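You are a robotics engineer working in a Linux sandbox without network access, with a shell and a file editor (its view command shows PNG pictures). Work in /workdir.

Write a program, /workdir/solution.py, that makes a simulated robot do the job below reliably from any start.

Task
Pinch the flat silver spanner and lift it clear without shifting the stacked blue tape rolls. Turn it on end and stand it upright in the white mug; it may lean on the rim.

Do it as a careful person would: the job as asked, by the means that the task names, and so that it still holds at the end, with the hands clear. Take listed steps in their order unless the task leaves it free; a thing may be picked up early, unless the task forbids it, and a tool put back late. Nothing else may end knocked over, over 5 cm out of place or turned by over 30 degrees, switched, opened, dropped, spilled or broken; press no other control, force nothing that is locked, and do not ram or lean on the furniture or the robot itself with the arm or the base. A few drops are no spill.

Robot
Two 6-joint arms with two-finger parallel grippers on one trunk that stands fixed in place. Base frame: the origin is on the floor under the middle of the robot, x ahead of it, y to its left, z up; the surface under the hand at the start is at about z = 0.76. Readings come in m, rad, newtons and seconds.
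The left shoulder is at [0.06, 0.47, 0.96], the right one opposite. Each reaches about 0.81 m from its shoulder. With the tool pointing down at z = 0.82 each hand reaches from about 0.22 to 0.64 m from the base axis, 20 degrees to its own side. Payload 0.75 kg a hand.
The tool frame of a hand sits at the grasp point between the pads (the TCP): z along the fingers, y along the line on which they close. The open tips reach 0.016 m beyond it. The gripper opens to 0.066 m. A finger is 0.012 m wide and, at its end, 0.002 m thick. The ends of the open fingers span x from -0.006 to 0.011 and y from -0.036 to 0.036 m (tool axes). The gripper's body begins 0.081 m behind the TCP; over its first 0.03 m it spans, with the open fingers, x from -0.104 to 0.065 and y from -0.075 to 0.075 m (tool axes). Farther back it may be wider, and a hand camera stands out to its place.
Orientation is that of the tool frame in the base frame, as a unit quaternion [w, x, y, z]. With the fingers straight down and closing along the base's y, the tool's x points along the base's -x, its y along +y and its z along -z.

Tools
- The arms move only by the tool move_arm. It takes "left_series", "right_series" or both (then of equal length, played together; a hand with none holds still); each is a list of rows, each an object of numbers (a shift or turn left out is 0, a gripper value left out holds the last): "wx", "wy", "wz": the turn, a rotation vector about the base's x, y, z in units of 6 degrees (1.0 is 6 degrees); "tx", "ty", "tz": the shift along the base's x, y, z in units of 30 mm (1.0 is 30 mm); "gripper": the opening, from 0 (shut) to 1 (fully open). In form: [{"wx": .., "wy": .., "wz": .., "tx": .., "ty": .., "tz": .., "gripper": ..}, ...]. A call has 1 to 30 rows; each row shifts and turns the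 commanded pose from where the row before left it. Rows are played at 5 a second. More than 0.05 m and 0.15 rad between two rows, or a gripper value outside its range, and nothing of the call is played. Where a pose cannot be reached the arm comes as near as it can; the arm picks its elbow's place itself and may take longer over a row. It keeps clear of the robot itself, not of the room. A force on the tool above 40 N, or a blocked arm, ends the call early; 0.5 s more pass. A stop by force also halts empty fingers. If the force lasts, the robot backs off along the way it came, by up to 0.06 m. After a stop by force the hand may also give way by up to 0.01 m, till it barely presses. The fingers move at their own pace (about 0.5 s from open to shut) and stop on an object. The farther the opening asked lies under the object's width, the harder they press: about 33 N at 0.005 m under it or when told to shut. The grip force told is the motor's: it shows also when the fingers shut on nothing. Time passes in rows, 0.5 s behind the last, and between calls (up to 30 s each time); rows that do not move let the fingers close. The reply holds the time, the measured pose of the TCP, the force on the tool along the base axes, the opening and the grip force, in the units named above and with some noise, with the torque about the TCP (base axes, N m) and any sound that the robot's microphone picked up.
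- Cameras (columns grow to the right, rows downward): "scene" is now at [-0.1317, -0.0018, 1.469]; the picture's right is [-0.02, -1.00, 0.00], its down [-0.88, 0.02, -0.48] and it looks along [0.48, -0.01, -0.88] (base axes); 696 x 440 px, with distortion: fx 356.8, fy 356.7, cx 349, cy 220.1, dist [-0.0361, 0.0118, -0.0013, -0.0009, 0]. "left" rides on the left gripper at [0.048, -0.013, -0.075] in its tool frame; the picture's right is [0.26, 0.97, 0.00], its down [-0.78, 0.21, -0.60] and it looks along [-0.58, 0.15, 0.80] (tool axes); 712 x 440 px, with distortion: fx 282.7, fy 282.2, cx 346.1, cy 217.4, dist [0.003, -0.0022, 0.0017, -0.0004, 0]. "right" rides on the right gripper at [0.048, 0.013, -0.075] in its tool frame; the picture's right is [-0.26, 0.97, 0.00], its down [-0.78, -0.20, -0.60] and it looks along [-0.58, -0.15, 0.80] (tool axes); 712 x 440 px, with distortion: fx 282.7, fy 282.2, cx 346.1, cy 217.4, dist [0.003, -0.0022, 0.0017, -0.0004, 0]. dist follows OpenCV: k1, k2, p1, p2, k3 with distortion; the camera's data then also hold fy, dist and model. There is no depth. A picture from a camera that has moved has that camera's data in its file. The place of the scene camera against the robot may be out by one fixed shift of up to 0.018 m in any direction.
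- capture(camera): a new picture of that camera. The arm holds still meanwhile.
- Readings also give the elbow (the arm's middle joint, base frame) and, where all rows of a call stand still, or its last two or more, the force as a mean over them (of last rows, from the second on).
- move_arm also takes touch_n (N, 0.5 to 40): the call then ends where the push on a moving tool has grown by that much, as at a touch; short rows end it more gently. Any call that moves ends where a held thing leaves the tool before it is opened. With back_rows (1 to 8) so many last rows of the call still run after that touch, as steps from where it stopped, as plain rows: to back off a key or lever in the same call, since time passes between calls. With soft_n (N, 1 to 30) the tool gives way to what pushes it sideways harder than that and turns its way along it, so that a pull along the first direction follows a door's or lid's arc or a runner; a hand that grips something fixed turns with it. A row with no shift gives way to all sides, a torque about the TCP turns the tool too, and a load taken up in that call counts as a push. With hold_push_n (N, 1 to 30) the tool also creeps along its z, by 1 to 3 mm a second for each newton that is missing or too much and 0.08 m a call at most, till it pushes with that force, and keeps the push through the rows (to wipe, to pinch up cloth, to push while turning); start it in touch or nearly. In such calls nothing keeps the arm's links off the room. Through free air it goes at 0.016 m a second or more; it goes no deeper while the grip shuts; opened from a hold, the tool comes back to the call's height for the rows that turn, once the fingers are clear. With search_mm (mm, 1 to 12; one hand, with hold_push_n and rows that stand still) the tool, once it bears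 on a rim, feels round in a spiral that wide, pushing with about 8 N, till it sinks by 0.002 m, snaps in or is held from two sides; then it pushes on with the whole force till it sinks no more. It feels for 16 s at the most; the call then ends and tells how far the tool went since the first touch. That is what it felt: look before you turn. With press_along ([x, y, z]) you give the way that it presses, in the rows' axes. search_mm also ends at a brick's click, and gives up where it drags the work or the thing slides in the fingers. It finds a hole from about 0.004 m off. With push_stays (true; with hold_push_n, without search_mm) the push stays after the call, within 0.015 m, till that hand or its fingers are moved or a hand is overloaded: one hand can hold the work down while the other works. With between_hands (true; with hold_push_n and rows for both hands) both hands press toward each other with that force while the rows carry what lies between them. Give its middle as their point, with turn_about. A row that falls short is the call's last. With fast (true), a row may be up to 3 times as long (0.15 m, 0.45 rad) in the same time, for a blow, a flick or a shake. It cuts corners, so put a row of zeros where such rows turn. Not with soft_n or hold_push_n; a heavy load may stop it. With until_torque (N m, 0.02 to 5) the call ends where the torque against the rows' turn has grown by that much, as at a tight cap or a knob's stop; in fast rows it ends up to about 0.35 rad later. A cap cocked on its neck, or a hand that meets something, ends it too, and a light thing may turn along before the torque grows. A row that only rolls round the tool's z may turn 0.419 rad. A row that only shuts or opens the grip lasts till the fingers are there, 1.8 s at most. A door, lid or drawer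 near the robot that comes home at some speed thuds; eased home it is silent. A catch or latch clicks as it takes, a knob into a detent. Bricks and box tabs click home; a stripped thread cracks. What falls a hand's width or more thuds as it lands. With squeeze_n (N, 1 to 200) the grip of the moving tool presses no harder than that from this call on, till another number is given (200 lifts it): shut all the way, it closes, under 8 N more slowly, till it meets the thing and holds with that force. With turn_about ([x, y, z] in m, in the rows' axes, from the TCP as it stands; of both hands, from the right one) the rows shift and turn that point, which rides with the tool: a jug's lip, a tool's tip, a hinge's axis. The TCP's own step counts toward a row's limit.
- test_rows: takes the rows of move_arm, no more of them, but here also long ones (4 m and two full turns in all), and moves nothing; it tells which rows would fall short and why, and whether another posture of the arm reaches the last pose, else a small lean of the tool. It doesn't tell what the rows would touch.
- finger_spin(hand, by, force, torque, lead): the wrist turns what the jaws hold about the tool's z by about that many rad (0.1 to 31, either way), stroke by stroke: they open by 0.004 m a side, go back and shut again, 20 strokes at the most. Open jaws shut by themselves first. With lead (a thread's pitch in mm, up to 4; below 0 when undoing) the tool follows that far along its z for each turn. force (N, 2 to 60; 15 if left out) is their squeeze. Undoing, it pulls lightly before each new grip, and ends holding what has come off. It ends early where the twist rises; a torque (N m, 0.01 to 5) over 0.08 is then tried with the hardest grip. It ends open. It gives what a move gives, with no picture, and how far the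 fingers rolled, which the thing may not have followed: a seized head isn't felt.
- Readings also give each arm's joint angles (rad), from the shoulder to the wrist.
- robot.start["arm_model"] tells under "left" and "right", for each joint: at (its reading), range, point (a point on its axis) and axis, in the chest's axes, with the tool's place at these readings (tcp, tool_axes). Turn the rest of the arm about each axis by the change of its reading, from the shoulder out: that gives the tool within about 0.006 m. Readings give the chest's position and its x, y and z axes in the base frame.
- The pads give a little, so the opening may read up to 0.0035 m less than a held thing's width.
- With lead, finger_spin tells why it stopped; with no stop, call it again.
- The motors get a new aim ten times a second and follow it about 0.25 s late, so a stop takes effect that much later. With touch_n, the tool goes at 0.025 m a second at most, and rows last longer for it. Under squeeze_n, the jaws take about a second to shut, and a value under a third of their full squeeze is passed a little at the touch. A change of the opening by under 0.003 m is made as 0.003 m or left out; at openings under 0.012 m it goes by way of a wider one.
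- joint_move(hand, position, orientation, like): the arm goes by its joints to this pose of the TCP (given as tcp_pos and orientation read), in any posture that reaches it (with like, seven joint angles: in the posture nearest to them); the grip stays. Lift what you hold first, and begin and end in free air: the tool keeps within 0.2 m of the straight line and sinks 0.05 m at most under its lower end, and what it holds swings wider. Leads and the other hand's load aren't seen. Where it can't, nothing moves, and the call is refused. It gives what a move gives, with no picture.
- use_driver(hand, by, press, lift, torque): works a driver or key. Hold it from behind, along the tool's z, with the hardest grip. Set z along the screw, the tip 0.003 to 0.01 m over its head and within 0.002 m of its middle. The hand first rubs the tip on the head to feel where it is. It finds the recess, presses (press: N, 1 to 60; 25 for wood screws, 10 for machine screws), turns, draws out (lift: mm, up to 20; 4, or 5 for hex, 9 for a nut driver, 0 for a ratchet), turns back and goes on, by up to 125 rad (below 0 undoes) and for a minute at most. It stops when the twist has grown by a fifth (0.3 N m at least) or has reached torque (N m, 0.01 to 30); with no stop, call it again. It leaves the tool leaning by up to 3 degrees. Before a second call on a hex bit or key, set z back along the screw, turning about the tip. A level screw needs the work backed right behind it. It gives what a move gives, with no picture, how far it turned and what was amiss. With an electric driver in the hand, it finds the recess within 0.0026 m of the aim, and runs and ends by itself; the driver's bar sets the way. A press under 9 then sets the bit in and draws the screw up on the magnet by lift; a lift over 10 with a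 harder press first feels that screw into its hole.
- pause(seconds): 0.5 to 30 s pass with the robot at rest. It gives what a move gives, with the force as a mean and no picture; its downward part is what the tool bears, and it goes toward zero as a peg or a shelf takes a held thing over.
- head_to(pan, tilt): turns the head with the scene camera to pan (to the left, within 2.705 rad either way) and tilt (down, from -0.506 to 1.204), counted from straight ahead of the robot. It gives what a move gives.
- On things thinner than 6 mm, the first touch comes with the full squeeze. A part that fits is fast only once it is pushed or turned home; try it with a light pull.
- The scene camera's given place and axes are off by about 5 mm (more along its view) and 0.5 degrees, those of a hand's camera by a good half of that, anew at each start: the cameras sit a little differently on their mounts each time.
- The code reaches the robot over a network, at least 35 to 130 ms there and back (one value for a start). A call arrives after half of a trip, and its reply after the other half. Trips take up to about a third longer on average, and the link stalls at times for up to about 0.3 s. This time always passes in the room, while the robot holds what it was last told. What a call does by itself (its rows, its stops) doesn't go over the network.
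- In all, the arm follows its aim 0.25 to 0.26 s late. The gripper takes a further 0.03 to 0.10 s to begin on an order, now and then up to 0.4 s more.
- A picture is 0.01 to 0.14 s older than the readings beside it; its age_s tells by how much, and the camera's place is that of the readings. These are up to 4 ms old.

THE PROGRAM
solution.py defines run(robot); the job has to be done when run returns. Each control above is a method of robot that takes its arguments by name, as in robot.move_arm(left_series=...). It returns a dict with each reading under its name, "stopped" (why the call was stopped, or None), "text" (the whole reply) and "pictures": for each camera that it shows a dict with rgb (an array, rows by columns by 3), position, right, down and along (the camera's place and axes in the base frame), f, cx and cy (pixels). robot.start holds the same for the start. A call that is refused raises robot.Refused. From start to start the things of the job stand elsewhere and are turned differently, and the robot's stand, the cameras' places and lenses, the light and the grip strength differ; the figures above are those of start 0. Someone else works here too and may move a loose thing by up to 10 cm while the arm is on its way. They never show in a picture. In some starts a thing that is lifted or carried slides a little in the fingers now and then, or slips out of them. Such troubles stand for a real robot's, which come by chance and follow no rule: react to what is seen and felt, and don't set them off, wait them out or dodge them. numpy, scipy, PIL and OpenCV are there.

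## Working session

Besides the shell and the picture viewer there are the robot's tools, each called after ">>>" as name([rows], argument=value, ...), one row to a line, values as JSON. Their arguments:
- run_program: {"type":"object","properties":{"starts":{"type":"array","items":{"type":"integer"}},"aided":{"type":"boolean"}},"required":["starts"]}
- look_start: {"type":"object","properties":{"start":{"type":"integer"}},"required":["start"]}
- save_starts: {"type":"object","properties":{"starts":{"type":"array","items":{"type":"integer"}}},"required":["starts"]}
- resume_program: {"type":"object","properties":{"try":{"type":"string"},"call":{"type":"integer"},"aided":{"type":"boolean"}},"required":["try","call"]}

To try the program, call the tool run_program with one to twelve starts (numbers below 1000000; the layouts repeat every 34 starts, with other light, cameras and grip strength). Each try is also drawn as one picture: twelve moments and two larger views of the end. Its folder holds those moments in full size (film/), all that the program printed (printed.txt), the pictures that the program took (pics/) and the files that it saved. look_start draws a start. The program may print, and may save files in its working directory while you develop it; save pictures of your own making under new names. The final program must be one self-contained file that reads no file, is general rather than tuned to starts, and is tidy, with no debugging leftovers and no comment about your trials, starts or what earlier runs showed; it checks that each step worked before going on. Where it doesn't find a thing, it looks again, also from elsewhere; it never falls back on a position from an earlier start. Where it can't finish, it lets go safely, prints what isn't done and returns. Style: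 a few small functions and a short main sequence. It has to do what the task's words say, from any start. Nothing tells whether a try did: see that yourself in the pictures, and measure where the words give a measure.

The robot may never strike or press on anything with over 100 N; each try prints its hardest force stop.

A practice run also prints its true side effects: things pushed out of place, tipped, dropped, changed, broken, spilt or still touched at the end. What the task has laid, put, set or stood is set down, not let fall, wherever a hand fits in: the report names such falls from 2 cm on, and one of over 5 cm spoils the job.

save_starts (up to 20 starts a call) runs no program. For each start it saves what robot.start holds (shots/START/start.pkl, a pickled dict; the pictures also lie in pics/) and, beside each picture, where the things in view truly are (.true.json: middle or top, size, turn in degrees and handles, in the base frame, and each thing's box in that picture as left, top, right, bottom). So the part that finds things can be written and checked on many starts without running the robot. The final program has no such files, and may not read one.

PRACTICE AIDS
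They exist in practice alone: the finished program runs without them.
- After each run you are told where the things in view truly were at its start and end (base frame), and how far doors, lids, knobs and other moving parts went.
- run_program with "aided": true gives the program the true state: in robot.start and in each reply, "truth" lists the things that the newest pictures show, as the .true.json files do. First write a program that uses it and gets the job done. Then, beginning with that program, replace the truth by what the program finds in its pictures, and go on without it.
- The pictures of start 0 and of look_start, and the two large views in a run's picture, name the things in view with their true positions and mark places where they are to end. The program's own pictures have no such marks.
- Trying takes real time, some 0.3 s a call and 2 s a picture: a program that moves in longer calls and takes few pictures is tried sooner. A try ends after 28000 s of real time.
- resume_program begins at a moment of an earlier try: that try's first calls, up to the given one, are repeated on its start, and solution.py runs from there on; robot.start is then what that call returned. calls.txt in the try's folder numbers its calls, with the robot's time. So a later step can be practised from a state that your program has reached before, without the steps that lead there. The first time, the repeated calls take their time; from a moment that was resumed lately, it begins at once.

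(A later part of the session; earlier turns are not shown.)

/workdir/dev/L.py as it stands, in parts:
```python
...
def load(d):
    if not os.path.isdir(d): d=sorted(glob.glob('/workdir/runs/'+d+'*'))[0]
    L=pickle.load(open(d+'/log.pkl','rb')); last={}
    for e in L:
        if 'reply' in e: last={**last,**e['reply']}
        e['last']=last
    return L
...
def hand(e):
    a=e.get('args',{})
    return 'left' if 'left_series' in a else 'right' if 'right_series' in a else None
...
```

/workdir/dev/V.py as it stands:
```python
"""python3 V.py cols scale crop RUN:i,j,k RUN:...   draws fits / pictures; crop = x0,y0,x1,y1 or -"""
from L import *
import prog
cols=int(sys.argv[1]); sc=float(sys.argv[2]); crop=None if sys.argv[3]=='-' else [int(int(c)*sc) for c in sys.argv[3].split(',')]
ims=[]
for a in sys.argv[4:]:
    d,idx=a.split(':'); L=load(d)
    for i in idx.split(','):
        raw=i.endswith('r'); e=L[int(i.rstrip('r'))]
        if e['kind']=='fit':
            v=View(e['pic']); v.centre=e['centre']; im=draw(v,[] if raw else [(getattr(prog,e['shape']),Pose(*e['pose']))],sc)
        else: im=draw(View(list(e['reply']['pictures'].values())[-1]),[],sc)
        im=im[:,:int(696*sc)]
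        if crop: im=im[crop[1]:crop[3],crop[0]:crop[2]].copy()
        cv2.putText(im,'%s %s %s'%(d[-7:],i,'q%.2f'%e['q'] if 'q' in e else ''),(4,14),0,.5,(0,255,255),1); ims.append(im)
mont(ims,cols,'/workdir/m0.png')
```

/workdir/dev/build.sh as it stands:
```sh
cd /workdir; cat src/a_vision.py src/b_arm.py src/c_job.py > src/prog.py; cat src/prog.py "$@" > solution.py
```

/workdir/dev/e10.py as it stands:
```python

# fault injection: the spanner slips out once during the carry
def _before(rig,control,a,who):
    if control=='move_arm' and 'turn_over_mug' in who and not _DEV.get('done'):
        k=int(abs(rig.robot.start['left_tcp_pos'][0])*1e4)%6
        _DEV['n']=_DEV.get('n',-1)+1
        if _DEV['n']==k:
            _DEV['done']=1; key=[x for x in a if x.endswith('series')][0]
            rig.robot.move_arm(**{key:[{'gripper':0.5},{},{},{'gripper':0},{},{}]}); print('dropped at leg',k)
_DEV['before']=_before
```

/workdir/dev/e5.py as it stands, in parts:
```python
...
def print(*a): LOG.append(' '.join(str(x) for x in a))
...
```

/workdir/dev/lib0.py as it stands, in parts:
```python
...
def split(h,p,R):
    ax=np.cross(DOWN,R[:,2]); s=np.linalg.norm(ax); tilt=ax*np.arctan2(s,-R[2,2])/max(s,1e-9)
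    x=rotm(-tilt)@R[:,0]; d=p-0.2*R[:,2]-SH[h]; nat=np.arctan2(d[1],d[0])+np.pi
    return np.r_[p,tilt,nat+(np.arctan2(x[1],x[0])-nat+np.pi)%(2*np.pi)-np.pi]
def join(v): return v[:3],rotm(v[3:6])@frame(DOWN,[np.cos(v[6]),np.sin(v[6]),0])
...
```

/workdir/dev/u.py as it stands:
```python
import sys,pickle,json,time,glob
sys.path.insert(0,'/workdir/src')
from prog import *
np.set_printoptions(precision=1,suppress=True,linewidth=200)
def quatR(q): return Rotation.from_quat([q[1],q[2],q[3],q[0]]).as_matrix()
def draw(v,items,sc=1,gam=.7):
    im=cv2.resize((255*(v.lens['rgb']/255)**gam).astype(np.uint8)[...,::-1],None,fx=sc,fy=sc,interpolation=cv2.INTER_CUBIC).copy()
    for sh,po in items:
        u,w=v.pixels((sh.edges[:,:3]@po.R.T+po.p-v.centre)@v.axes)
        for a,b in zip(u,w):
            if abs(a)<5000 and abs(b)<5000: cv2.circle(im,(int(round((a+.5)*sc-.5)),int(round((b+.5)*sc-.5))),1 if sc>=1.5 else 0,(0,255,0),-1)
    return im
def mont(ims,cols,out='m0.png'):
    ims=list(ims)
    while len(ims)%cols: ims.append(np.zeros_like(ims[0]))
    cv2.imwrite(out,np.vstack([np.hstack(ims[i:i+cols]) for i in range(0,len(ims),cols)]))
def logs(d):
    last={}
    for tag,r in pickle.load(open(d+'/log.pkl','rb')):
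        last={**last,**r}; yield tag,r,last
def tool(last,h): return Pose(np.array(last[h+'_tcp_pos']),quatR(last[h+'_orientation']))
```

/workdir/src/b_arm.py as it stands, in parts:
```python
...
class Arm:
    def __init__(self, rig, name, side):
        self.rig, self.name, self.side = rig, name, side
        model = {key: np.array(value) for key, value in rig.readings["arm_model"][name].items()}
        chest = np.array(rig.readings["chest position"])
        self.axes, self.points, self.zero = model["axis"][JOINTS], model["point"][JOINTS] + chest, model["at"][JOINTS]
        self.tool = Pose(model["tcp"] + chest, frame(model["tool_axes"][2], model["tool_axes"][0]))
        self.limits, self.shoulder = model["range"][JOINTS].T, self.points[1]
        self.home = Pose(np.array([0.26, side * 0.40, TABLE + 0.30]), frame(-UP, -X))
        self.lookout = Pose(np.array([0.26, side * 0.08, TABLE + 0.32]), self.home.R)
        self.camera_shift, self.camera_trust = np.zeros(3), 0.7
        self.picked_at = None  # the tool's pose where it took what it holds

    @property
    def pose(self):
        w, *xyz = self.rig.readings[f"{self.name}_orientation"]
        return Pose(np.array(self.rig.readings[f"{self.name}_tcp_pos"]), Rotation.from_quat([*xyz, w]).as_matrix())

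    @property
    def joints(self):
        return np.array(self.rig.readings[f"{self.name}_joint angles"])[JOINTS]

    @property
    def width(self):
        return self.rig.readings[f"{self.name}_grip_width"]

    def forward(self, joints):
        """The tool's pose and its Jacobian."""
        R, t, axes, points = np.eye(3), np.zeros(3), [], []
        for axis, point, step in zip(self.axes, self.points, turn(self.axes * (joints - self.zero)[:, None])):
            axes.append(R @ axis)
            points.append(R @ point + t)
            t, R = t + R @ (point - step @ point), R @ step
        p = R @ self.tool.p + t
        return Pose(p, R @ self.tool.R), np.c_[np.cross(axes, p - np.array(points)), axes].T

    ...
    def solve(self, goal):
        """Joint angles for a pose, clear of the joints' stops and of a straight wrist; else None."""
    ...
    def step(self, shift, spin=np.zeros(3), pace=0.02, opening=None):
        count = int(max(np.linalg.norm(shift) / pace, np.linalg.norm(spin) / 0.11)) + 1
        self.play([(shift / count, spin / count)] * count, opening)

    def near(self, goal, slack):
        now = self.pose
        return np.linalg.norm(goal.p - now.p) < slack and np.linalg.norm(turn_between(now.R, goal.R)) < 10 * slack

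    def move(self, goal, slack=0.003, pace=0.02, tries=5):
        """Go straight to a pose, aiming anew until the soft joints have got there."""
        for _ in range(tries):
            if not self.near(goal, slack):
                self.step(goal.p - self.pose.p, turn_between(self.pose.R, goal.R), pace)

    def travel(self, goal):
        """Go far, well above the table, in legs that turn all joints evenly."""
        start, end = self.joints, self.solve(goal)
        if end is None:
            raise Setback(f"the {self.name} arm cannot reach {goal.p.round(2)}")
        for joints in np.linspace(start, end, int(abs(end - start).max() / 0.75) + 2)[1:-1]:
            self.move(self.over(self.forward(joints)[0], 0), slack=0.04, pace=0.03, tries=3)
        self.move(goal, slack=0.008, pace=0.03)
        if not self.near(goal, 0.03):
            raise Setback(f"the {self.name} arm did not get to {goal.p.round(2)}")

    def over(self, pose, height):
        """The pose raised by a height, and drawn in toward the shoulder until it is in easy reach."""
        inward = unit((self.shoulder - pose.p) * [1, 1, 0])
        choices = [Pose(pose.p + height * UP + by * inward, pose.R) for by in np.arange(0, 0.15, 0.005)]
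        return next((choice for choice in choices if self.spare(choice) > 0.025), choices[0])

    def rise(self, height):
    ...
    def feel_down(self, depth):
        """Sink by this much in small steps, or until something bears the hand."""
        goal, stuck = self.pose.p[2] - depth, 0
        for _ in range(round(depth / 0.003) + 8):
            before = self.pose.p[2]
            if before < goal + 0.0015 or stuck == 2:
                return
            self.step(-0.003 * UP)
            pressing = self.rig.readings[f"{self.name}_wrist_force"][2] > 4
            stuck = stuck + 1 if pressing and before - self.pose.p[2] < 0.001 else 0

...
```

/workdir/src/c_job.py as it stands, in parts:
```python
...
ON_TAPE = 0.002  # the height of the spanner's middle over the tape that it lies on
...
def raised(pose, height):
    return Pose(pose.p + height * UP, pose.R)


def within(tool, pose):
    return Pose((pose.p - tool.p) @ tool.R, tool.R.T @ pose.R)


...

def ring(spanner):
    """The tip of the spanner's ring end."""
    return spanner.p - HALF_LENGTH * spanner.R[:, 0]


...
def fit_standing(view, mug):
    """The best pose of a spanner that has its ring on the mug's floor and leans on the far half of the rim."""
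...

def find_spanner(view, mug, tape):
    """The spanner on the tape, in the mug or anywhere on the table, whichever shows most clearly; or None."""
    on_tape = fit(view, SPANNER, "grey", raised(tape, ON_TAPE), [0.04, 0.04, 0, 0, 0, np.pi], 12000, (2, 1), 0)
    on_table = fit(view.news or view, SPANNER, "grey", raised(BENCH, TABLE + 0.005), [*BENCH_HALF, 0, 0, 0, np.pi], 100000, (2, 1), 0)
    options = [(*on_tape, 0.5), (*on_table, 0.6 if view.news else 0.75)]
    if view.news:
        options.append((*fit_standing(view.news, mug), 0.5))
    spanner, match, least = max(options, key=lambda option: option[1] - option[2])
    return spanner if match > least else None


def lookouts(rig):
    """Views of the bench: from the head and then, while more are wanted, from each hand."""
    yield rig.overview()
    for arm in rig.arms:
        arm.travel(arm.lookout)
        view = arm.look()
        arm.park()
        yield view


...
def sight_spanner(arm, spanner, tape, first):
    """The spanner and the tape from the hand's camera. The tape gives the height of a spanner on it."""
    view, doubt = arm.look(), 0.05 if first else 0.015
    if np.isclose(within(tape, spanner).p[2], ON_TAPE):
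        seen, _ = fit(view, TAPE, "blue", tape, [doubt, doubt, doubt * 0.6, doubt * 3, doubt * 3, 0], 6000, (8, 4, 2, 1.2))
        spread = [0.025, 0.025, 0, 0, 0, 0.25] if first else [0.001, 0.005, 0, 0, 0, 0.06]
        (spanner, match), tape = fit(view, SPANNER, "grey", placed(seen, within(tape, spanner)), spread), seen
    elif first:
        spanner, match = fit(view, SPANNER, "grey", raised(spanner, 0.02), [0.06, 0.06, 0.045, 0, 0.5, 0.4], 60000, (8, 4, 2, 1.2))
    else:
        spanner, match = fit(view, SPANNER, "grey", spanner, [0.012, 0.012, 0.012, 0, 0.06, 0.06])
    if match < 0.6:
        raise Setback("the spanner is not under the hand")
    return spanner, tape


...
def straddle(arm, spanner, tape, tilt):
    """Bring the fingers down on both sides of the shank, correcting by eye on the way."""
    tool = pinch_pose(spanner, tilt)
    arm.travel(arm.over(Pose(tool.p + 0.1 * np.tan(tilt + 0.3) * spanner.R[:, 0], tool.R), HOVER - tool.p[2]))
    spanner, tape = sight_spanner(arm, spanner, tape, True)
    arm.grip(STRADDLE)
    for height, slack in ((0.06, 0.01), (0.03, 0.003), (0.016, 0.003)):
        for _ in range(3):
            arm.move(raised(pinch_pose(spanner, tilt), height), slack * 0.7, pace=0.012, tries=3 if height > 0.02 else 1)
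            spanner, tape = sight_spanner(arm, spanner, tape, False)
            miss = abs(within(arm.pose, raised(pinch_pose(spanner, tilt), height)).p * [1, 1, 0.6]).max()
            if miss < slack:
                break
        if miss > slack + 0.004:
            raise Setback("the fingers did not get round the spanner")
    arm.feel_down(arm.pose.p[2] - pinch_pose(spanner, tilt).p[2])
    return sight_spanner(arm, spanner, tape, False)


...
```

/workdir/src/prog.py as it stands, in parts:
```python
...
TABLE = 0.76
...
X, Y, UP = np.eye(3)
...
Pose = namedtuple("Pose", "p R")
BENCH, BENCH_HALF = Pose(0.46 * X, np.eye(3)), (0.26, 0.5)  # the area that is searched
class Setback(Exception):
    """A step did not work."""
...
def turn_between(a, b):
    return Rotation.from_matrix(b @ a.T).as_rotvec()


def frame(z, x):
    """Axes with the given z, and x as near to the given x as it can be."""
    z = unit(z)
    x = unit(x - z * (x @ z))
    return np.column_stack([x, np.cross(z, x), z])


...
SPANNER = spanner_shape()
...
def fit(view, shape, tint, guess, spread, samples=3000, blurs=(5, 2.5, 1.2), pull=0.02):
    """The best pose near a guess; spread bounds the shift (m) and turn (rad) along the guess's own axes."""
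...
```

```bash
cd /workdir/dev; cat > q10.py <<'E'
from L import *
for pre in sys.argv[1:]:
  o=[]
  for d in sorted(glob.glob('/workdir/runs/'+pre+'*')):
    if not os.path.exists(d+'/log.pkl'): continue
    m=[(e['reply'][hand(e)+'_wrist_force'][2],i,e['who'].split('/')[1:2]) for i,e in enumerate(load(d)) if e['kind']=='move_arm' and '/move/' in e['who']]
    o.append('%s:%.0f'%(d.split('start')[-1],max(m)[0]))
  print(pre,o)
E
OMP_NUM_THREADS=1 python3 q10.py 017 018 019 020 022 023 024 025
cd /workdir; python3 - <<'E'
p='/workdir/src/b_arm.py'; s=open(p).read()
old=s[s.index('    def move(self'):s.index('    def over(self')]
new='''    def move(self, goal, slack=0.003, pace=0.02, tries=5):
        """Go straight to a pose, aiming anew until the soft joints have got there."""
        for _ in range(tries):
            if self.near(goal, slack):
                return
            self.step(goal.p - self.pose.p, turn_between(self.pose.R, goal.R), pace)
            if self.upthrust > 17:
                raise Setback(f"the {self.name} hand has come down on something")

    def travel(self, goal):
        """Go far in legs that turn all joints evenly; a load is carried over the table's free front."""
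        start, end = self.joints, self.solve(goal)
        if end is None:
            raise Setback(f"the {self.name} arm cannot reach {goal.p.round(2)}")
        bow = -0.1 * X if self.picked_at else 0
        for part in np.linspace(0, 1, int(abs(end - start).max() / 0.75) + 2)[1:-1]:
            p, R = self.forward(start + part * (end - start))[0]
            self.move(self.over(Pose(p + bow * np.sin(np.pi * part), R), 0), slack=0.04, pace=0.03, tries=3)
        self.move(goal, slack=0.008, pace=0.03)
        if not self.near(goal, 0.03):
            raise Setback(f"the {self.name} arm did not get to {goal.p.round(2)}")

'''
s=s.replace(old,new)
s=s.replace('''            pressing = self.rig.readings[f"{self.name}_wrist_force"][2] > 4
            stuck = stuck + 1 if pressing and before''','''            stuck = stuck + 1 if self.upthrust > 4 and before''')
s=s.replace('''    def forward(self, joints):''','''    @property
    def upthrust(self):
        return self.rig.readings[f"{self.name}_wrist_force"][2]

    def forward(self, joints):''')
open(p,'w').write(s)
E
```

```text
017 ['10:7', '12:7', '13:8', '20:6', '21:6', '9:7']Traceback (most recent call last):
  File "/workdir/dev/q10.py", line 7, in <module>
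    o.append('%s:%.0f'%(d.split('start')[-1],max(m)[0]))
                                             ~~~^^^
ValueError: max() iterable argument is empty
```

```bash
cd /workdir/dev; OMP_NUM_THREADS=1 python3 q10.py 020 022 023 024 025; cat > t27.py <<'E'
"""find_spanner options on all logged scene surveys"""
from L import *
from multiprocessing import Pool
def one(d):
    L=load(d); out=[]; first=None
    for i,e in enumerate(L):
        if e['kind']=='fit' and e['shape']=='JAW_END' and 'find_spanner' in e['who']:
            a,b=L[i-2],L[i-1]
            if first is None: first=1; continue
            out.append('%d tape %.2f table %.2f stand %.2f'%(i,a['q'],b['q'],e['q']))
    return os.path.basename(d),out
for pre in sys.argv[1:]:
    for d in sorted(glob.glob('/workdir/runs/'+pre+'*')):
        if os.path.exists(d+'/log.pkl'):
            n,o=one(d); print(n,' | '.join(o[:3]))
E
OMP_NUM_THREADS=1 python3 t27.py 020 022 023 024 025
```

```text
020 ['25:7', '41:7', '42:6', '43:8', '44:7', '45:7']
022 ['41:7', '47:7', '54:7', '55:7', '63:8', '65:7', '70:9', '74:8']
023 ['41:7', '65:8', '66:9', '80:7', '81:7']
024 ['75:7', '81:5', '88:7', '89:8', '99:8']
025 ['1:7', '10:36', '17:10', '4:8']
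020_start25 97 tape 0.28 table 0.55 stand 1.03
020_start41 85 tape 0.73 table 0.59 stand 0.00 | 160 tape 0.71 table 0.47 stand 0.00 | 240 tape 0.71 table 0.68 stand 0.00
020_start42 86 tape 0.25 table 0.41 stand 0.87
020_start43 88 tape 0.28 table 0.53 stand 0.98
020_start44 83 tape 0.28 table 0.56 stand 0.51
020_start45 88 tape 0.24 table 0.43 stand 0.65
022_start41 36 tape 0.74 table 0.11 stand 0.04 | 64 tape 0.74 table 0.10 stand 0.03 | 147 tape 0.25 table 0.55 stand 1.06
022_start47 97 tape 0.29 table 0.57 stand 0.98
022_start54 89 tape 0.24 table 0.61 stand 0.96
022_start55 85 tape 0.32 table 0.57 stand 0.89
022_start63 81 tape 0.27 table 0.56 stand 0.86
022_start65 91 tape 0.75 table 0.78 stand 0.04
022_start70 91 tape 0.29 table 0.52 stand 1.06
022_start74 92 tape 0.29 table 0.59 stand 1.05
023_start41 103 tape 0.26 table 0.51 stand 0.96
023_start65 103 tape 0.27 table 0.56 stand 1.10
023_start66 101 tape 0.28 table 0.53 stand 0.98
023_start80 100 tape 0.23 table 0.52 stand 0.90
023_start81 117 tape 0.78 table 0.36 stand 0.32 | 216 tape 0.27 table 0.53 stand 0.99
024_start75 93 tape 0.24 table 0.59 stand 0.93
024_start81 100 tape 0.27 table 0.51 stand 0.93
024_start88 89 tape 0.29 table 0.59 stand 0.94
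024_start89 87 tape 0.29 table 0.60 stand 1.09
024_start99 103 tape 0.27 table 0.56 stand 1.03
025_start1 75 tape 0.45 table 0.82 stand 0.09 | 122 tape 0.45 table 0.81 stand 0.10 | 201 tape 0.28 table 0.46 stand 0.90
025_start10 69 tape 0.46 table 0.81 stand 0.02 | 110 tape 0.45 table 0.81 stand 0.01 | 152 tape 0.47 table 0.80 stand 0.02
025_start17 76 tape 0.25 table 0.82 stand 0.02 | 154 tape 0.27 table 0.57 stand 1.13
025_start4 74 tape 0.30 table 0.48 stand 0.08 | 98 tape 0.31 table 0.49 stand 0.08 | 122 tape 0.31 table 0.49 stand 0.07
```

```bash
cd /workdir; python3 - <<'E'
p='/workdir/src/c_job.py'; s=open(p).read()
old=s[s.index('def find_spanner('):s.index('def lookouts(')]
new='''def find_spanner(view, mug, tape):
    """The spanner on the tape, in the mug or anywhere on the table; or None."""
    on_tape, match = fit(view, SPANNER, "grey", raised(tape, ON_TAPE), [0.04, 0.04, 0, 0, 0, np.pi], 12000, (2, 1), 0)
    if match > 0.53:
        return on_tape
    anywhere = raised(BENCH, TABLE + 0.005), [*BENCH_HALF, 0, 0, 0, np.pi]
    lying, match = fit(view.news or view, SPANNER, "grey", *anywhere, 100000, (2, 1), 0)
    if view.news:
        standing, standing_match = fit_standing(view.news, mug)
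        if standing_match > max(0.5, match - 0.1):
            return standing
    return lying if match > (0.42 if view.news else 0.7) else None


'''
s=s.replace(old,new)
open(p,'w').write(s)
E
sh dev/build.sh dev/hook.py dev/e10.py; cd dev; OMP_NUM_THREADS=1 python3 L.py 025_start4 74 96 | grep fit | cut -c1-60; OMP_NUM_THREADS=1 python3 V.py 2 0.9 - 025_start4:80,89
```

```text
74   fit JAW_END q0.08 [ 426 -114  849] tool [-160.  -522.2 
78   fit FINGERS q1.08 [ 260   79 1077] tool [ 0.5 -1.1  1.2
81   fit TAPE q1.21 [364 118 810] tool [-104.5 -279.7  262.2
82   fit MUG q0.40 [495 103 855] tool [-235.3 -294.8  217.7]
86   fit FINGERS q1.09 [ 261  -76 1076] tool [0.6 4.6 2.6] a
89   fit TAPE q0.97 [351 118 810] tool [-88.1 517.7 263.1] a
90   fit MUG q0.71 [ 362 -101  855] tool [-100.8  299.4  215
91   fit SPANNER q0.27 [390  82 812] tool [-127.6  482.6  26
92   fit SPANNER q0.62 [ 538 -199  765] tool [-277.6  201.7 
94   fit TAPE q1.15 [375 127 810] tool [-112.7  527.5  263.2
95   fit MUG q1.05 [399 -99 855] tool [-137.1  301.5  215.5]
96   fit SPANNER q0.31 [406  94 812] tool [-143.2  493.9  26Traceback (most recent call last):
  File "/workdir/dev/V.py", line 12, in <module>
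    else: im=draw(View(list(e['reply']['pictures'].values())[-1]),[],sc)
                       ~~~~~~~~~~~~~~~~~~~~~~~~~~~~~~~~~~~~~^^^^
IndexError: list index out of range
```

```bash
cd /workdir/dev; OMP_NUM_THREADS=1 python3 V.py 2 0.9 - 025_start4:82,92
```

```text
(no output)
```

View /workdir/m0.png

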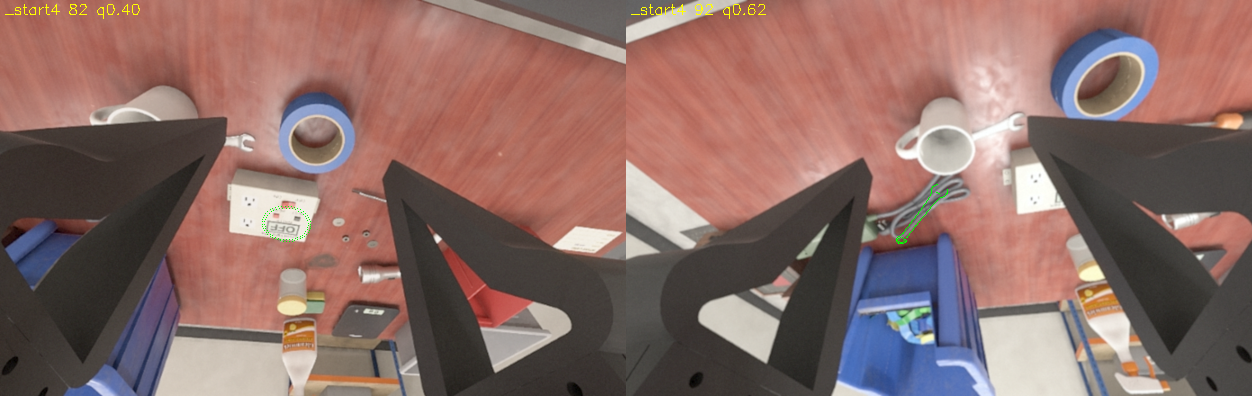

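```bash
cd /workdir; python3 - <<'E'
p='/workdir/src/c_job.py'; s=open(p).read()
s=s.replace("(0.42 if view.news else 0.7)","(0.42 if view.news else 0.75)")
open(p,'w').write(s)
p='/workdir/src/b_arm.py'; s=open(p).read()
s=s.replace("self.lookout = Pose(np.array([0.26, side * 0.08, TABLE + 0.32]), self.home.R)","self.lookout = Pose(np.array([0.34, side * 0.08, TABLE + 0.32]), frame(0.18 * X - UP, -X))")
open(p,'w').write(s)
E
cat > dev/e11.py <<'E'

# fault injection: the first survey gets nothing from the head
_lookouts=lookouts
def lookouts(rig):
    g=_lookouts(rig)
    if not _DEV.get('blind'): _DEV['blind']=1; next(g)
    return g
E
sh dev/build.sh dev/hook.py dev/e10.py dev/e11.py
```

```text
(no output)
```

>>> run_program(starts=[4,10,13,2])

```text
start 4: the program ran to its end; ended at 173 s after 127 calls; force stops 0; side effects: none; picture: runs/026_start4/film.png
truly, at the start (base frame, m): 14 mm spanner middle [0.38, 0.12, 0.812], turned -90.0 degrees; mug top [0.4, -0.1, 0.767], turned -90.0 degrees; masking tape middle [0.38, 0.12, 0.797], turned -90.0 degrees; masking tape middle [0.38, 0.12, 0.772], turned -90.0 degrees; test box switch middle [0.509, 0.1, 0.812], turned to -12.0 degrees (shut -12.0, open 12.0); black test button middle [0.54, 0.122, 0.812], slid to -0.0 (shut 0.0, open 0.002); cross screwdriver middle [0.5, 0.32, 0.775], turned -96.0 degrees; mug middle [0.4, -0.118, 0.807], turned -90.0 degrees; front test outlet middle [0.517, 0.033, 0.801], slid to -0.0 (shut 0.0, open 0.0); steel washer middle [0.58, 0.22, 0.761], turned -33.0 degrees; rear test outlet middle [0.571, 0.033, 0.801], slid to -0.0 (shut 0.0, open 0.0); steel nut middle [0.6, 0.29, 0.764], turned -59.0 degrees; steel nut middle [0.625, 0.25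, 0.764], turned -33.0 degrees; steel washer middle [0.635, 0.32, 0.761], turned -81.0 degrees; marker pen middle [0.58, 0.45, 0.769], turned -10.0 degrees; power strip cord middle [0.568, -0.18, 0.772]
truly, at the end (base frame, m): 14 mm spanner middle [0.408, -0.145, 0.844], turned -62.0 degrees; mug top [0.393, -0.126, 0.767], turned -99.0 degrees; cross screwdriver middle [0.5, 0.32, 0.775], turned -96.0 degrees; mug middle [0.39, -0.144, 0.807], turned -99.0 degrees; masking tape middle [0.38, 0.12, 0.797], turned -90.0 degrees; number 4 strip outlet middle [0.56, -0.368, 0.788], slid to -0.0 (shut 0.0, open 0.0); number 5 strip outlet middle [0.571, -0.439, 0.788], slid to -0.0 (shut 0.0, open 0.0); masking tape middle [0.38, 0.12, 0.772], turned -90.0 degrees; power strip switch middle [0.584, -0.332, 0.8], turned to -12.0 degrees (shut -12.0, open 12.0); number 6 strip outlet middle [0.581, -0.51, 0.788], slid to -0.0 (shut 0.0, open 0.0); marker pen middle [0.58, 0.45, 0.769], turned -10.0 degrees; power strip middle [0.599, -0.432, 0.779], turned -82.0 degrees; hour button middle [0.554, -0.595, 0.786], slid to -0.0 (shut 0.0, open 0.002)
truly, parts that move: test box switch turns from -12 (shut) to 12 (open) degrees: -12 at the start, -12 to -12 on the way, -12 at the end; black test button slides from 0 (shut) to 2 (open) mm: -0 at the start, -0 to -0 on the way, -0 at the end; front test outlet slides from 0 (shut) to 0 (open) mm: -0 at the start, -0 to -0 on the way, -0 at the end; rear test outlet slides from 0 (shut) to 0 (open) mm: -0 at the start, -0 to -0 on the way, -0 at the end; power strip switch turns from -12 (shut) to 12 (open) degrees: -12 at the start, -12 to -12 on the way, -12 at the end; number 4 strip outlet slides from 0 (shut) to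 0 (open) mm: -0 at the start, -0 to -0 on the way, -0 at the end; number 5 strip outlet slides from 0 (shut) to 0 (open) mm: -0 at the start, -0 to -0 on the way, -0 at the end; number 1 strip outlet slides from 0 (shut) to 0 (open) mm: -0 at the start, -0 to -0 on the way, -0 at the end
dropped at leg 5
Setback: the spanner has slipped from the pinch.
Done: the spanner stands in the mug.

start 10: the program ran to its end; ended at 216 s after 137 calls; force stops 0; side effects: spare spanner was dropped, not set down; picture: runs/026_start10/film.png
truly, at the start (base frame, m): 14 mm spanner middle [0.38, 0.02, 0.812], turned -90.0 degrees; mug top [0.4, -0.2, 0.767], turned -90.0 degrees; mug middle [0.4, -0.218, 0.807], turned -90.0 degrees; masking tape middle [0.38, 0.02, 0.797], turned -90.0 degrees; masking tape middle [0.38, 0.02, 0.772], turned -90.0 degrees; test box switch middle [0.509, 0.0, 0.812], turned to -12.0 degrees (shut -12.0, open 12.0); black test button middle [0.54, 0.022, 0.812], slid to -0.0 (shut 0.0, open 0.002); power strip cord middle [0.568, -0.28, 0.772]; twist tie middle [0.578, -0.287, 0.776]; red reset button middle [0.54, -0.017, 0.812], slid to -0.0 (shut 0.0, open 0.002); power strip switch middle [0.585, -0.432, 0.8], turned to -12.0 degrees (shut -12.0, open 12.0); front test outlet middle [0.517, -0.067, 0.801], slid to -0.0 (shut 0.0, open 0.0); number 4 strip outlet middle [0.56, -0.468, 0.789], slid to -0.0 (shut 0.0, open 0.0); cross screwdriver middle [0.5, 0.22, 0.775], turned -96.0 degrees; power strip plug middle [0.615, -0.39, 0.776], turned 104.0 degrees; rear test outlet middle [0.571, -0.067, 0.801], slid to -0.0 (shut 0.0, open 0.0)
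truly, at the end (base frame, m): 14 mm spanner middle [0.328, -0.076, 0.764], turned -77.0 degrees; mug middle [0.4, -0.218, 0.807], turned -90.0 degrees; number 4 strip outlet middle [0.56, -0.468, 0.789], slid to -0.0 (shut 0.0, open 0.0); cross screwdriver middle [0.5, 0.22, 0.775], turned -96.0 degrees; power strip switch middle [0.585, -0.432, 0.8], turned to -12.0 degrees (shut -12.0, open 12.0); number 5 strip outlet middle [0.571, -0.539, 0.789], slid to -0.0 (shut 0.0, open 0.0); marker pen middle [0.58, 0.35, 0.769], turned -10.0 degrees; power strip cord middle [0.568, -0.28, 0.772]; twist tie middle [0.578, -0.287, 0.776]
truly, parts that move: test box switch turns from -12 (shut) to 12 (open) degrees: -12 at the start, -12 to -12 on the way, -12 at the end; black test button slides from 0 (shut) to 2 (open) mm: -0 at the start, -0 to -0 on the way, -0 at the end; red reset button slides from 0 (shut) to 2 (open) mm: -0 at the start, -0 to -0 on the way, -0 at the end; power strip switch turns from -12 (shut) to 12 (open) degrees: -12 at the start, -12 to -12 on the way, -12 at the end; front test outlet slides from 0 (shut) to 0 (open) mm: -0 at the start, -0 to -0 on the way, -0 at the end; number 4 strip outlet slides from 0 (shut) to 0 (open) mm: -0 at the start, -0 to -0 on the way, -0 at the end; rear test outlet slides from 0 (shut) to 0 (open) mm: -0 at the start, -0 to -0 on the way, -0 at the end; number 1 strip outlet slides from 0 (shut) to 0 (open) mm: -0 at the start, -0 to -0 on the way, -0 at the end
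dropped at leg 2
Setback: the spanner has slipped from the pinch.
Setback: the right hand has come down on something.
Setback: the right hand has come down on something.
Setback: the right hand has come down on something.
Setback: the right hand has come down on something.
Not done: the spanner is not seen standing in the mug.

start 13: the program ran to its end; ended at 191 s after 135 calls; force stops 0; side effects: none; picture: runs/026_start13/film.png
truly, at the start (base frame, m): 14 mm spanner middle [0.48, 0.12, 0.812], turned -90.0 degrees; mug middle [0.5, -0.118, 0.807], turned -90.0 degrees; masking tape middle [0.48, 0.12, 0.797], turned -90.0 degrees; masking tape middle [0.48, 0.12, 0.772], turned -90.0 degrees; test box switch middle [0.609, 0.1, 0.812], turned to -12.0 degrees (shut -12.0, open 12.0); black test button middle [0.64, 0.122, 0.812], slid to -0.0 (shut 0.0, open 0.002); front test outlet middle [0.617, 0.033, 0.801], slid to -0.0 (shut 0.0, open 0.0); red reset button middle [0.64, 0.083, 0.812], slid to -0.0 (shut 0.0, open 0.002); power strip cord middle [0.668, -0.18, 0.772]; cross screwdriver middle [0.6, 0.32, 0.775], turned -96.0 degrees; twist tie middle [0.678, -0.187, 0.776]; rear test outlet middle [0.671, 0.033, 0.801], slid to -0.0 (shut 0.0, open 0.0); steel washer middle [0.68, 0.22, 0.761], turned -33.0 degrees; power strip switch middle [0.685, -0.332, 0.8], turned to -12.0 degrees (shut -12.0, open 12.0); number 4 strip outlet middle [0.66, -0.368, 0.789], slid to -0.0 (shut 0.0, open 0.0); steel nut middle [0.7, 0.29, 0.764], turned -59.0 degrees
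truly, at the end (base frame, m): 14 mm spanner middle [0.511, -0.118, 0.844], turned -58.0 degrees; masking tape middle [0.479, 0.12, 0.797], turned -90.0 degrees
truly, parts that move: test box switch turns from -12 (shut) to 12 (open) degrees: -12 at the start, -12 to -12 on the way, -12 at the end; black test button slides from 0 (shut) to 2 (open) mm: -0 at the start, -0 to -0 on the way, -0 at the end; front test outlet slides from 0 (shut) to 0 (open) mm: -0 at the start, -0 to -0 on the way, -0 at the end; red reset button slides from 0 (shut) to 2 (open) mm: -0 at the start, -0 to -0 on the way, -0 at the end; rear test outlet slides from 0 (shut) to 0 (open) mm: -0 at the start, -0 to -0 on the way, -0 at the end; power strip switch turns from -12 (shut) to 12 (open) degrees: -12 at the start, -12 to -12 on the way, -12 at the end; number 4 strip outlet slides from 0 (shut) to 0 (open) mm: -0 at the start, -0 to -0 on the way, -0 at the end; number 1 strip outlet slides from 0 (shut) to 0 (open) mm: -0 at the start, -0 to -0 on the way, -0 at the end
dropped at leg 1
Setback: the spanner has slipped from the pinch.
Done: the spanner stands in the mug.

start 2: the program ran to its end; ended at 195 s after 129 calls; force stops 0; side effects: none; picture: runs/026_start2/film.png
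truly, at the start (base frame, m): 14 mm spanner middle [0.38, 0.22, 0.812], turned -90.0 degrees; mug top [0.4, 0.0, 0.767], turned -90.0 degrees; masking tape middle [0.38, 0.22, 0.797], turned -90.0 degrees; mug middle [0.4, -0.018, 0.807], turned -90.0 degrees; masking tape middle [0.38, 0.22, 0.772], turned -90.0 degrees; test box switch middle [0.509, 0.2, 0.812], turned to -12.0 degrees (shut -12.0, open 12.0); cross screwdriver middle [0.5, 0.42, 0.775], turned -96.0 degrees; steel washer middle [0.58, 0.32, 0.761], turned -33.0 degrees; front test outlet middle [0.517, 0.133, 0.801], slid to -0.0 (shut 0.0, open 0.0); steel nut middle [0.6, 0.39, 0.764], turned -59.0 degrees; steel nut middle [0.625, 0.35, 0.764], turned -33.0 degrees; rear test outlet middle [0.571, 0.133, 0.801], slid to -0.0 (shut 0.0, open 0.0); steel washer middle [0.635, 0.42, 0.761], turned -81.0 degrees; marker pen middle [0.58, 0.55, 0.769], turned -10.0 degrees; power strip cord middle [0.568, -0.08, 0.772]; twist tie middle [0.578, -0.087, 0.776]
truly, at the end (base frame, m): 14 mm spanner middle [0.422, -0.01, 0.844], turned -22.0 degrees; mug top [0.4, 0.0, 0.767], turned -90.0 degrees; masking tape middle [0.38, 0.22, 0.797], turned -90.0 degrees; masking tape middle [0.38, 0.22, 0.772], turned -90.0 degrees; cross screwdriver middle [0.5, 0.42, 0.775], turned -96.0 degrees; test box switch middle [0.509, 0.2, 0.812], turned to -12.0 degrees (shut -12.0, open 12.0); hour button middle [0.554, -0.495, 0.786], slid to -0.0 (shut 0.0, open 0.002); clock plug middle [0.578, -0.509, 0.814], turned 3.0 degrees; number 5 strip outlet middle [0.571, -0.339, 0.789], slid to -0.0 (shut 0.0, open 0.0); minute button middle [0.554, -0.529, 0.786], slid to -0.0 (shut 0.0, open 0.002); number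 6 strip outlet middle [0.581, -0.41, 0.789], slid to -0.0 (shut 0.0, open 0.0); number 4 strip outlet middle [0.56, -0.268, 0.789], slid to -0.0 (shut 0.0, open 0.0); alarm set button middle [0.554, -0.557, 0.786], slid to -0.0 (shut 0.0, open 0.002); alarm switch middle [0.553, -0.589, 0.786], turned to -12.0 degrees (shut -12.0, open 12.0); steel washer middle [0.58, 0.32, 0.761], turned -33.0 degrees; power strip middle [0.599, -0.332, 0.779], turned -82.0 degrees
truly, parts that move: test box switch turns from -12 (shut) to 12 (open) degrees: -12 at the start, -12 to -12 on the way, -12 at the end; front test outlet slides from 0 (shut) to 0 (open) mm: -0 at the start, -0 to -0 on the way, -0 at the end; rear test outlet slides from 0 (shut) to 0 (open) mm: -0 at the start, -0 to -0 on the way, -0 at the end; power strip switch turns from -12 (shut) to 12 (open) degrees: -12 at the start, -12 to -12 on the way, -12 at the end; number 4 strip outlet slides from 0 (shut) to 0 (open) mm: -0 at the start, -0 to -0 on the way, -0 at the end; number 5 strip outlet slides from 0 (shut) to 0 (open) mm: -0 at the start, -0 to -0 on the way, -0 at the end; number 1 strip outlet slides from 0 (shut) to 0 (open) mm: -0 at the start, -0 to -0 on the way, -0 at the end; number 6 strip outlet slides from 0 (shut) to 0 (open) mm: -0 at the start, -0 to -0 on the way, -0 at the end
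dropped at leg 4
Setback: the spanner has slipped from the pinch.
Setback: the left hand has come down on something.
Done: the spanner stands in the mug.
```

```bash
cd /workdir/dev; for r in 026_start10 026_start2; do OMP_NUM_THREADS=1 python3 L.py $r 70 150 | grep -v -e FINGERS -e TAPE -e JAW | cut -c1-100 | awk '!/move\/step/ || /stopped/ || /\[ ?[234][0-9][0-9] +-?[0-9]+ +[78][0-9][0-9]\]/' | head -24; done
```

```text
76   fit MUG q1.00 [ 398 -187  864] tool [-115.8  -25.8   47.5] axis 
82   fit SPANNER q0.98 [334 -66 753] tool [-47.7 -19.4 171.4] axis [ 99   2 -14]
83 87s straddle/grip r 3 [ 333 -155  909] w27.0 F [-10 -10  -2] 
84 90s move/step r 11 [333 -79 810] w27.0 F [ -8 -10   4] 
86   fit SPANNER q0.98 [328 -67 758] tool [ 5.1  2.1 53.6] axis [ 96  -1 -27]
87 91s move/step r 3 [332 -74 786] w27.0 F [-4 -7  5] 
88 92s move/step r 1 [332 -75 785] w27.0 F [-6 -6  4] 
90   fit SPANNER q1.00 [328 -62 756] tool [-3.8  1.1 31.6] axis [ 97   0 -24]
91 93s move/step r 2 [331 -75 780] w28.1 F [-13 -23  23] 
92 95s rise/step r 5 [324 -78 797] w27.0 F [  0  -3 -10] 
97 105s park/grip r 3 [ 258 -403 1060] w65.9 F [8 4 6] 
100   fit MUG q1.01 [ 390 -210  855] tool [-131.1  195.6  203.8] axis 
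101   fit SPANNER q0.25 [409 -15 812] tool [-147.9  390.4  246.2] axis [14 99  0]
102   fit SPANNER q0.89 [316 -85 765] tool [-56.2 319.1 294.1] axis [-22 -97   0]
109   fit MUG q0.99 [ 398 -187  864] tool [-115.3  -24.7   48.3] axis 
115   fit SPANNER q0.99 [333 -71 763] tool [-46.3 -19.1 162.4] axis [ 98   4 -20]
116 124s straddle/grip r 3 [ 331 -155  910] w27.0 F [-6 -5  1] 
117 127s move/step r 10 [333 -86 819] w27.0 F [ -9 -11   4] 
119   fit SPANNER q0.96 [329 -71 763] tool [ 0.2  1.1 58.3] axis [ 97  -2 -23]
120 128s move/step r 3 [334 -78 793] w27.0 F [1 0 6] 
121 129s move/step r 1 [333 -78 791] w27.0 F [2 2 5] 
122 130s move/step r 1 [330 -81 788] w27.0 F [4 2 4] 
124   fit SPANNER q1.05 [329 -71 762] tool [-2.3 -1.3 28.6] axis [ 97   0 -23]
125 131s move/step r 2 [330 -81 779] w27.8 F [ 1 -2 10] 
71 85s park/grip l 3 [ 260  403 1065] w66.0 F [-1  2 -3] 
74   fit MUG q1.07 [407  13 855] tool [-140.  -393.8  207.5] axis 
75   fit SPANNER q0.30 [427 208 812] tool [-161.9 -200.   252.7] axis [11 99  1]
76   fit SPANNER q0.82 [332 135 765] tool [ -65.8 -271.9  298. ] axis [30 95  1]
83   fit MUG q1.09 [407   8 860] tool [-128.8    6.4   41. ] axis 
88   fit SPANNER q1.10 [326 124 755] tool [-42.5 -14.7 173.8] axis [ 98   2 -21]
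89 105s straddle/grip l 3 [311 202 916] w27.0 F [ 10 -11   0] 
90 108s move/step l 11 [320 140 818] w27.0 F [-6  8  5] 
91 109s move/step l 1 [324 133 814] w27.0 F [-10  12   2] 
93   fit SPANNER q1.13 [329 124 760] tool [ 4.   1.  55.1] axis [ 97  -1 -26]
94 111s move/step l 3 [324 134 788] w27.0 F [-9 10  4] 
96   fit SPANNER q1.08 [329 123 759] tool [-4.5  2.1 31.3] axis [ 98  -1 -21]
97 112s move/step l 2 [330 128 777] w27.2 F [ 0 -2 12] 
99   fit SPANNER q1.01 [330 123 758] tool [ 0.5 -1.7 20.1] axis [ 97   0 -24]
100 113s move/step l 1 [330 129 777] w27.2 F [ 4 -4 17] 
101 115s rise/step l 5 [322 137 804] w27.0 F [  5  -6 -10] 
105 123s park/grip l 3 [ 259  401 1064] w66.0 F [-2  2 -3] 
108   fit MUG q1.07 [407  13 855] tool [-145.5 -389.5  207.6] axis 
109   fit SPANNER q0.31 [427 196 812] tool [-165.5 -206.8  251.9] axis [12 99  1]
110   fit SPANNER q0.82 [332 135 765] tool [ -70.6 -268.4  297.9] axis [31 95  0]
117   fit MUG q1.09 [406   8 859] tool [-127.1    5.9   41.3] axis 
122   fit SPANNER q1.11 [326 126 757] tool [-40.2 -14.9 172. ] axis [ 98   3 -20]
123 144s straddle/grip l 3 [312 203 917] w27.0 F [ 8 -7 -2] 
124 146s move/step l 11 [319 141 820] w27.0 F [-8 10  4] 
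```

```bash
cd /workdir; python3 - <<'E'
p='/workdir/src/c_job.py'; s=open(p).read()
s=s.replace('''def ring(spanner):''','''def lies_on(tape, spanner):
    return np.isclose(within(tape, spanner).p[2], ON_TAPE)


def ring(spanner):''')
s=s.replace("    if np.isclose(within(tape, spanner).p[2], ON_TAPE):\n","    if lies_on(tape, spanner):\n")
s=s.replace('''    for height, slack in ((0.06, 0.01), (0.03, 0.003), (0.016, 0.003)):
''','''    stages = (0.06, 0.01), (0.03, 0.003), (0.016, 0.003)  # height and slack; the last dips into the tape's hole
    for height, slack in stages[:3 if lies_on(tape, spanner) else 2]:
''')
open(p,'w').write(s)
E
sed -i 's/\*1e4)%6/*1e4+1)%5/' dev/e10.py; sh dev/build.sh dev/hook.py dev/e10.py
```

```text
(no output)
```

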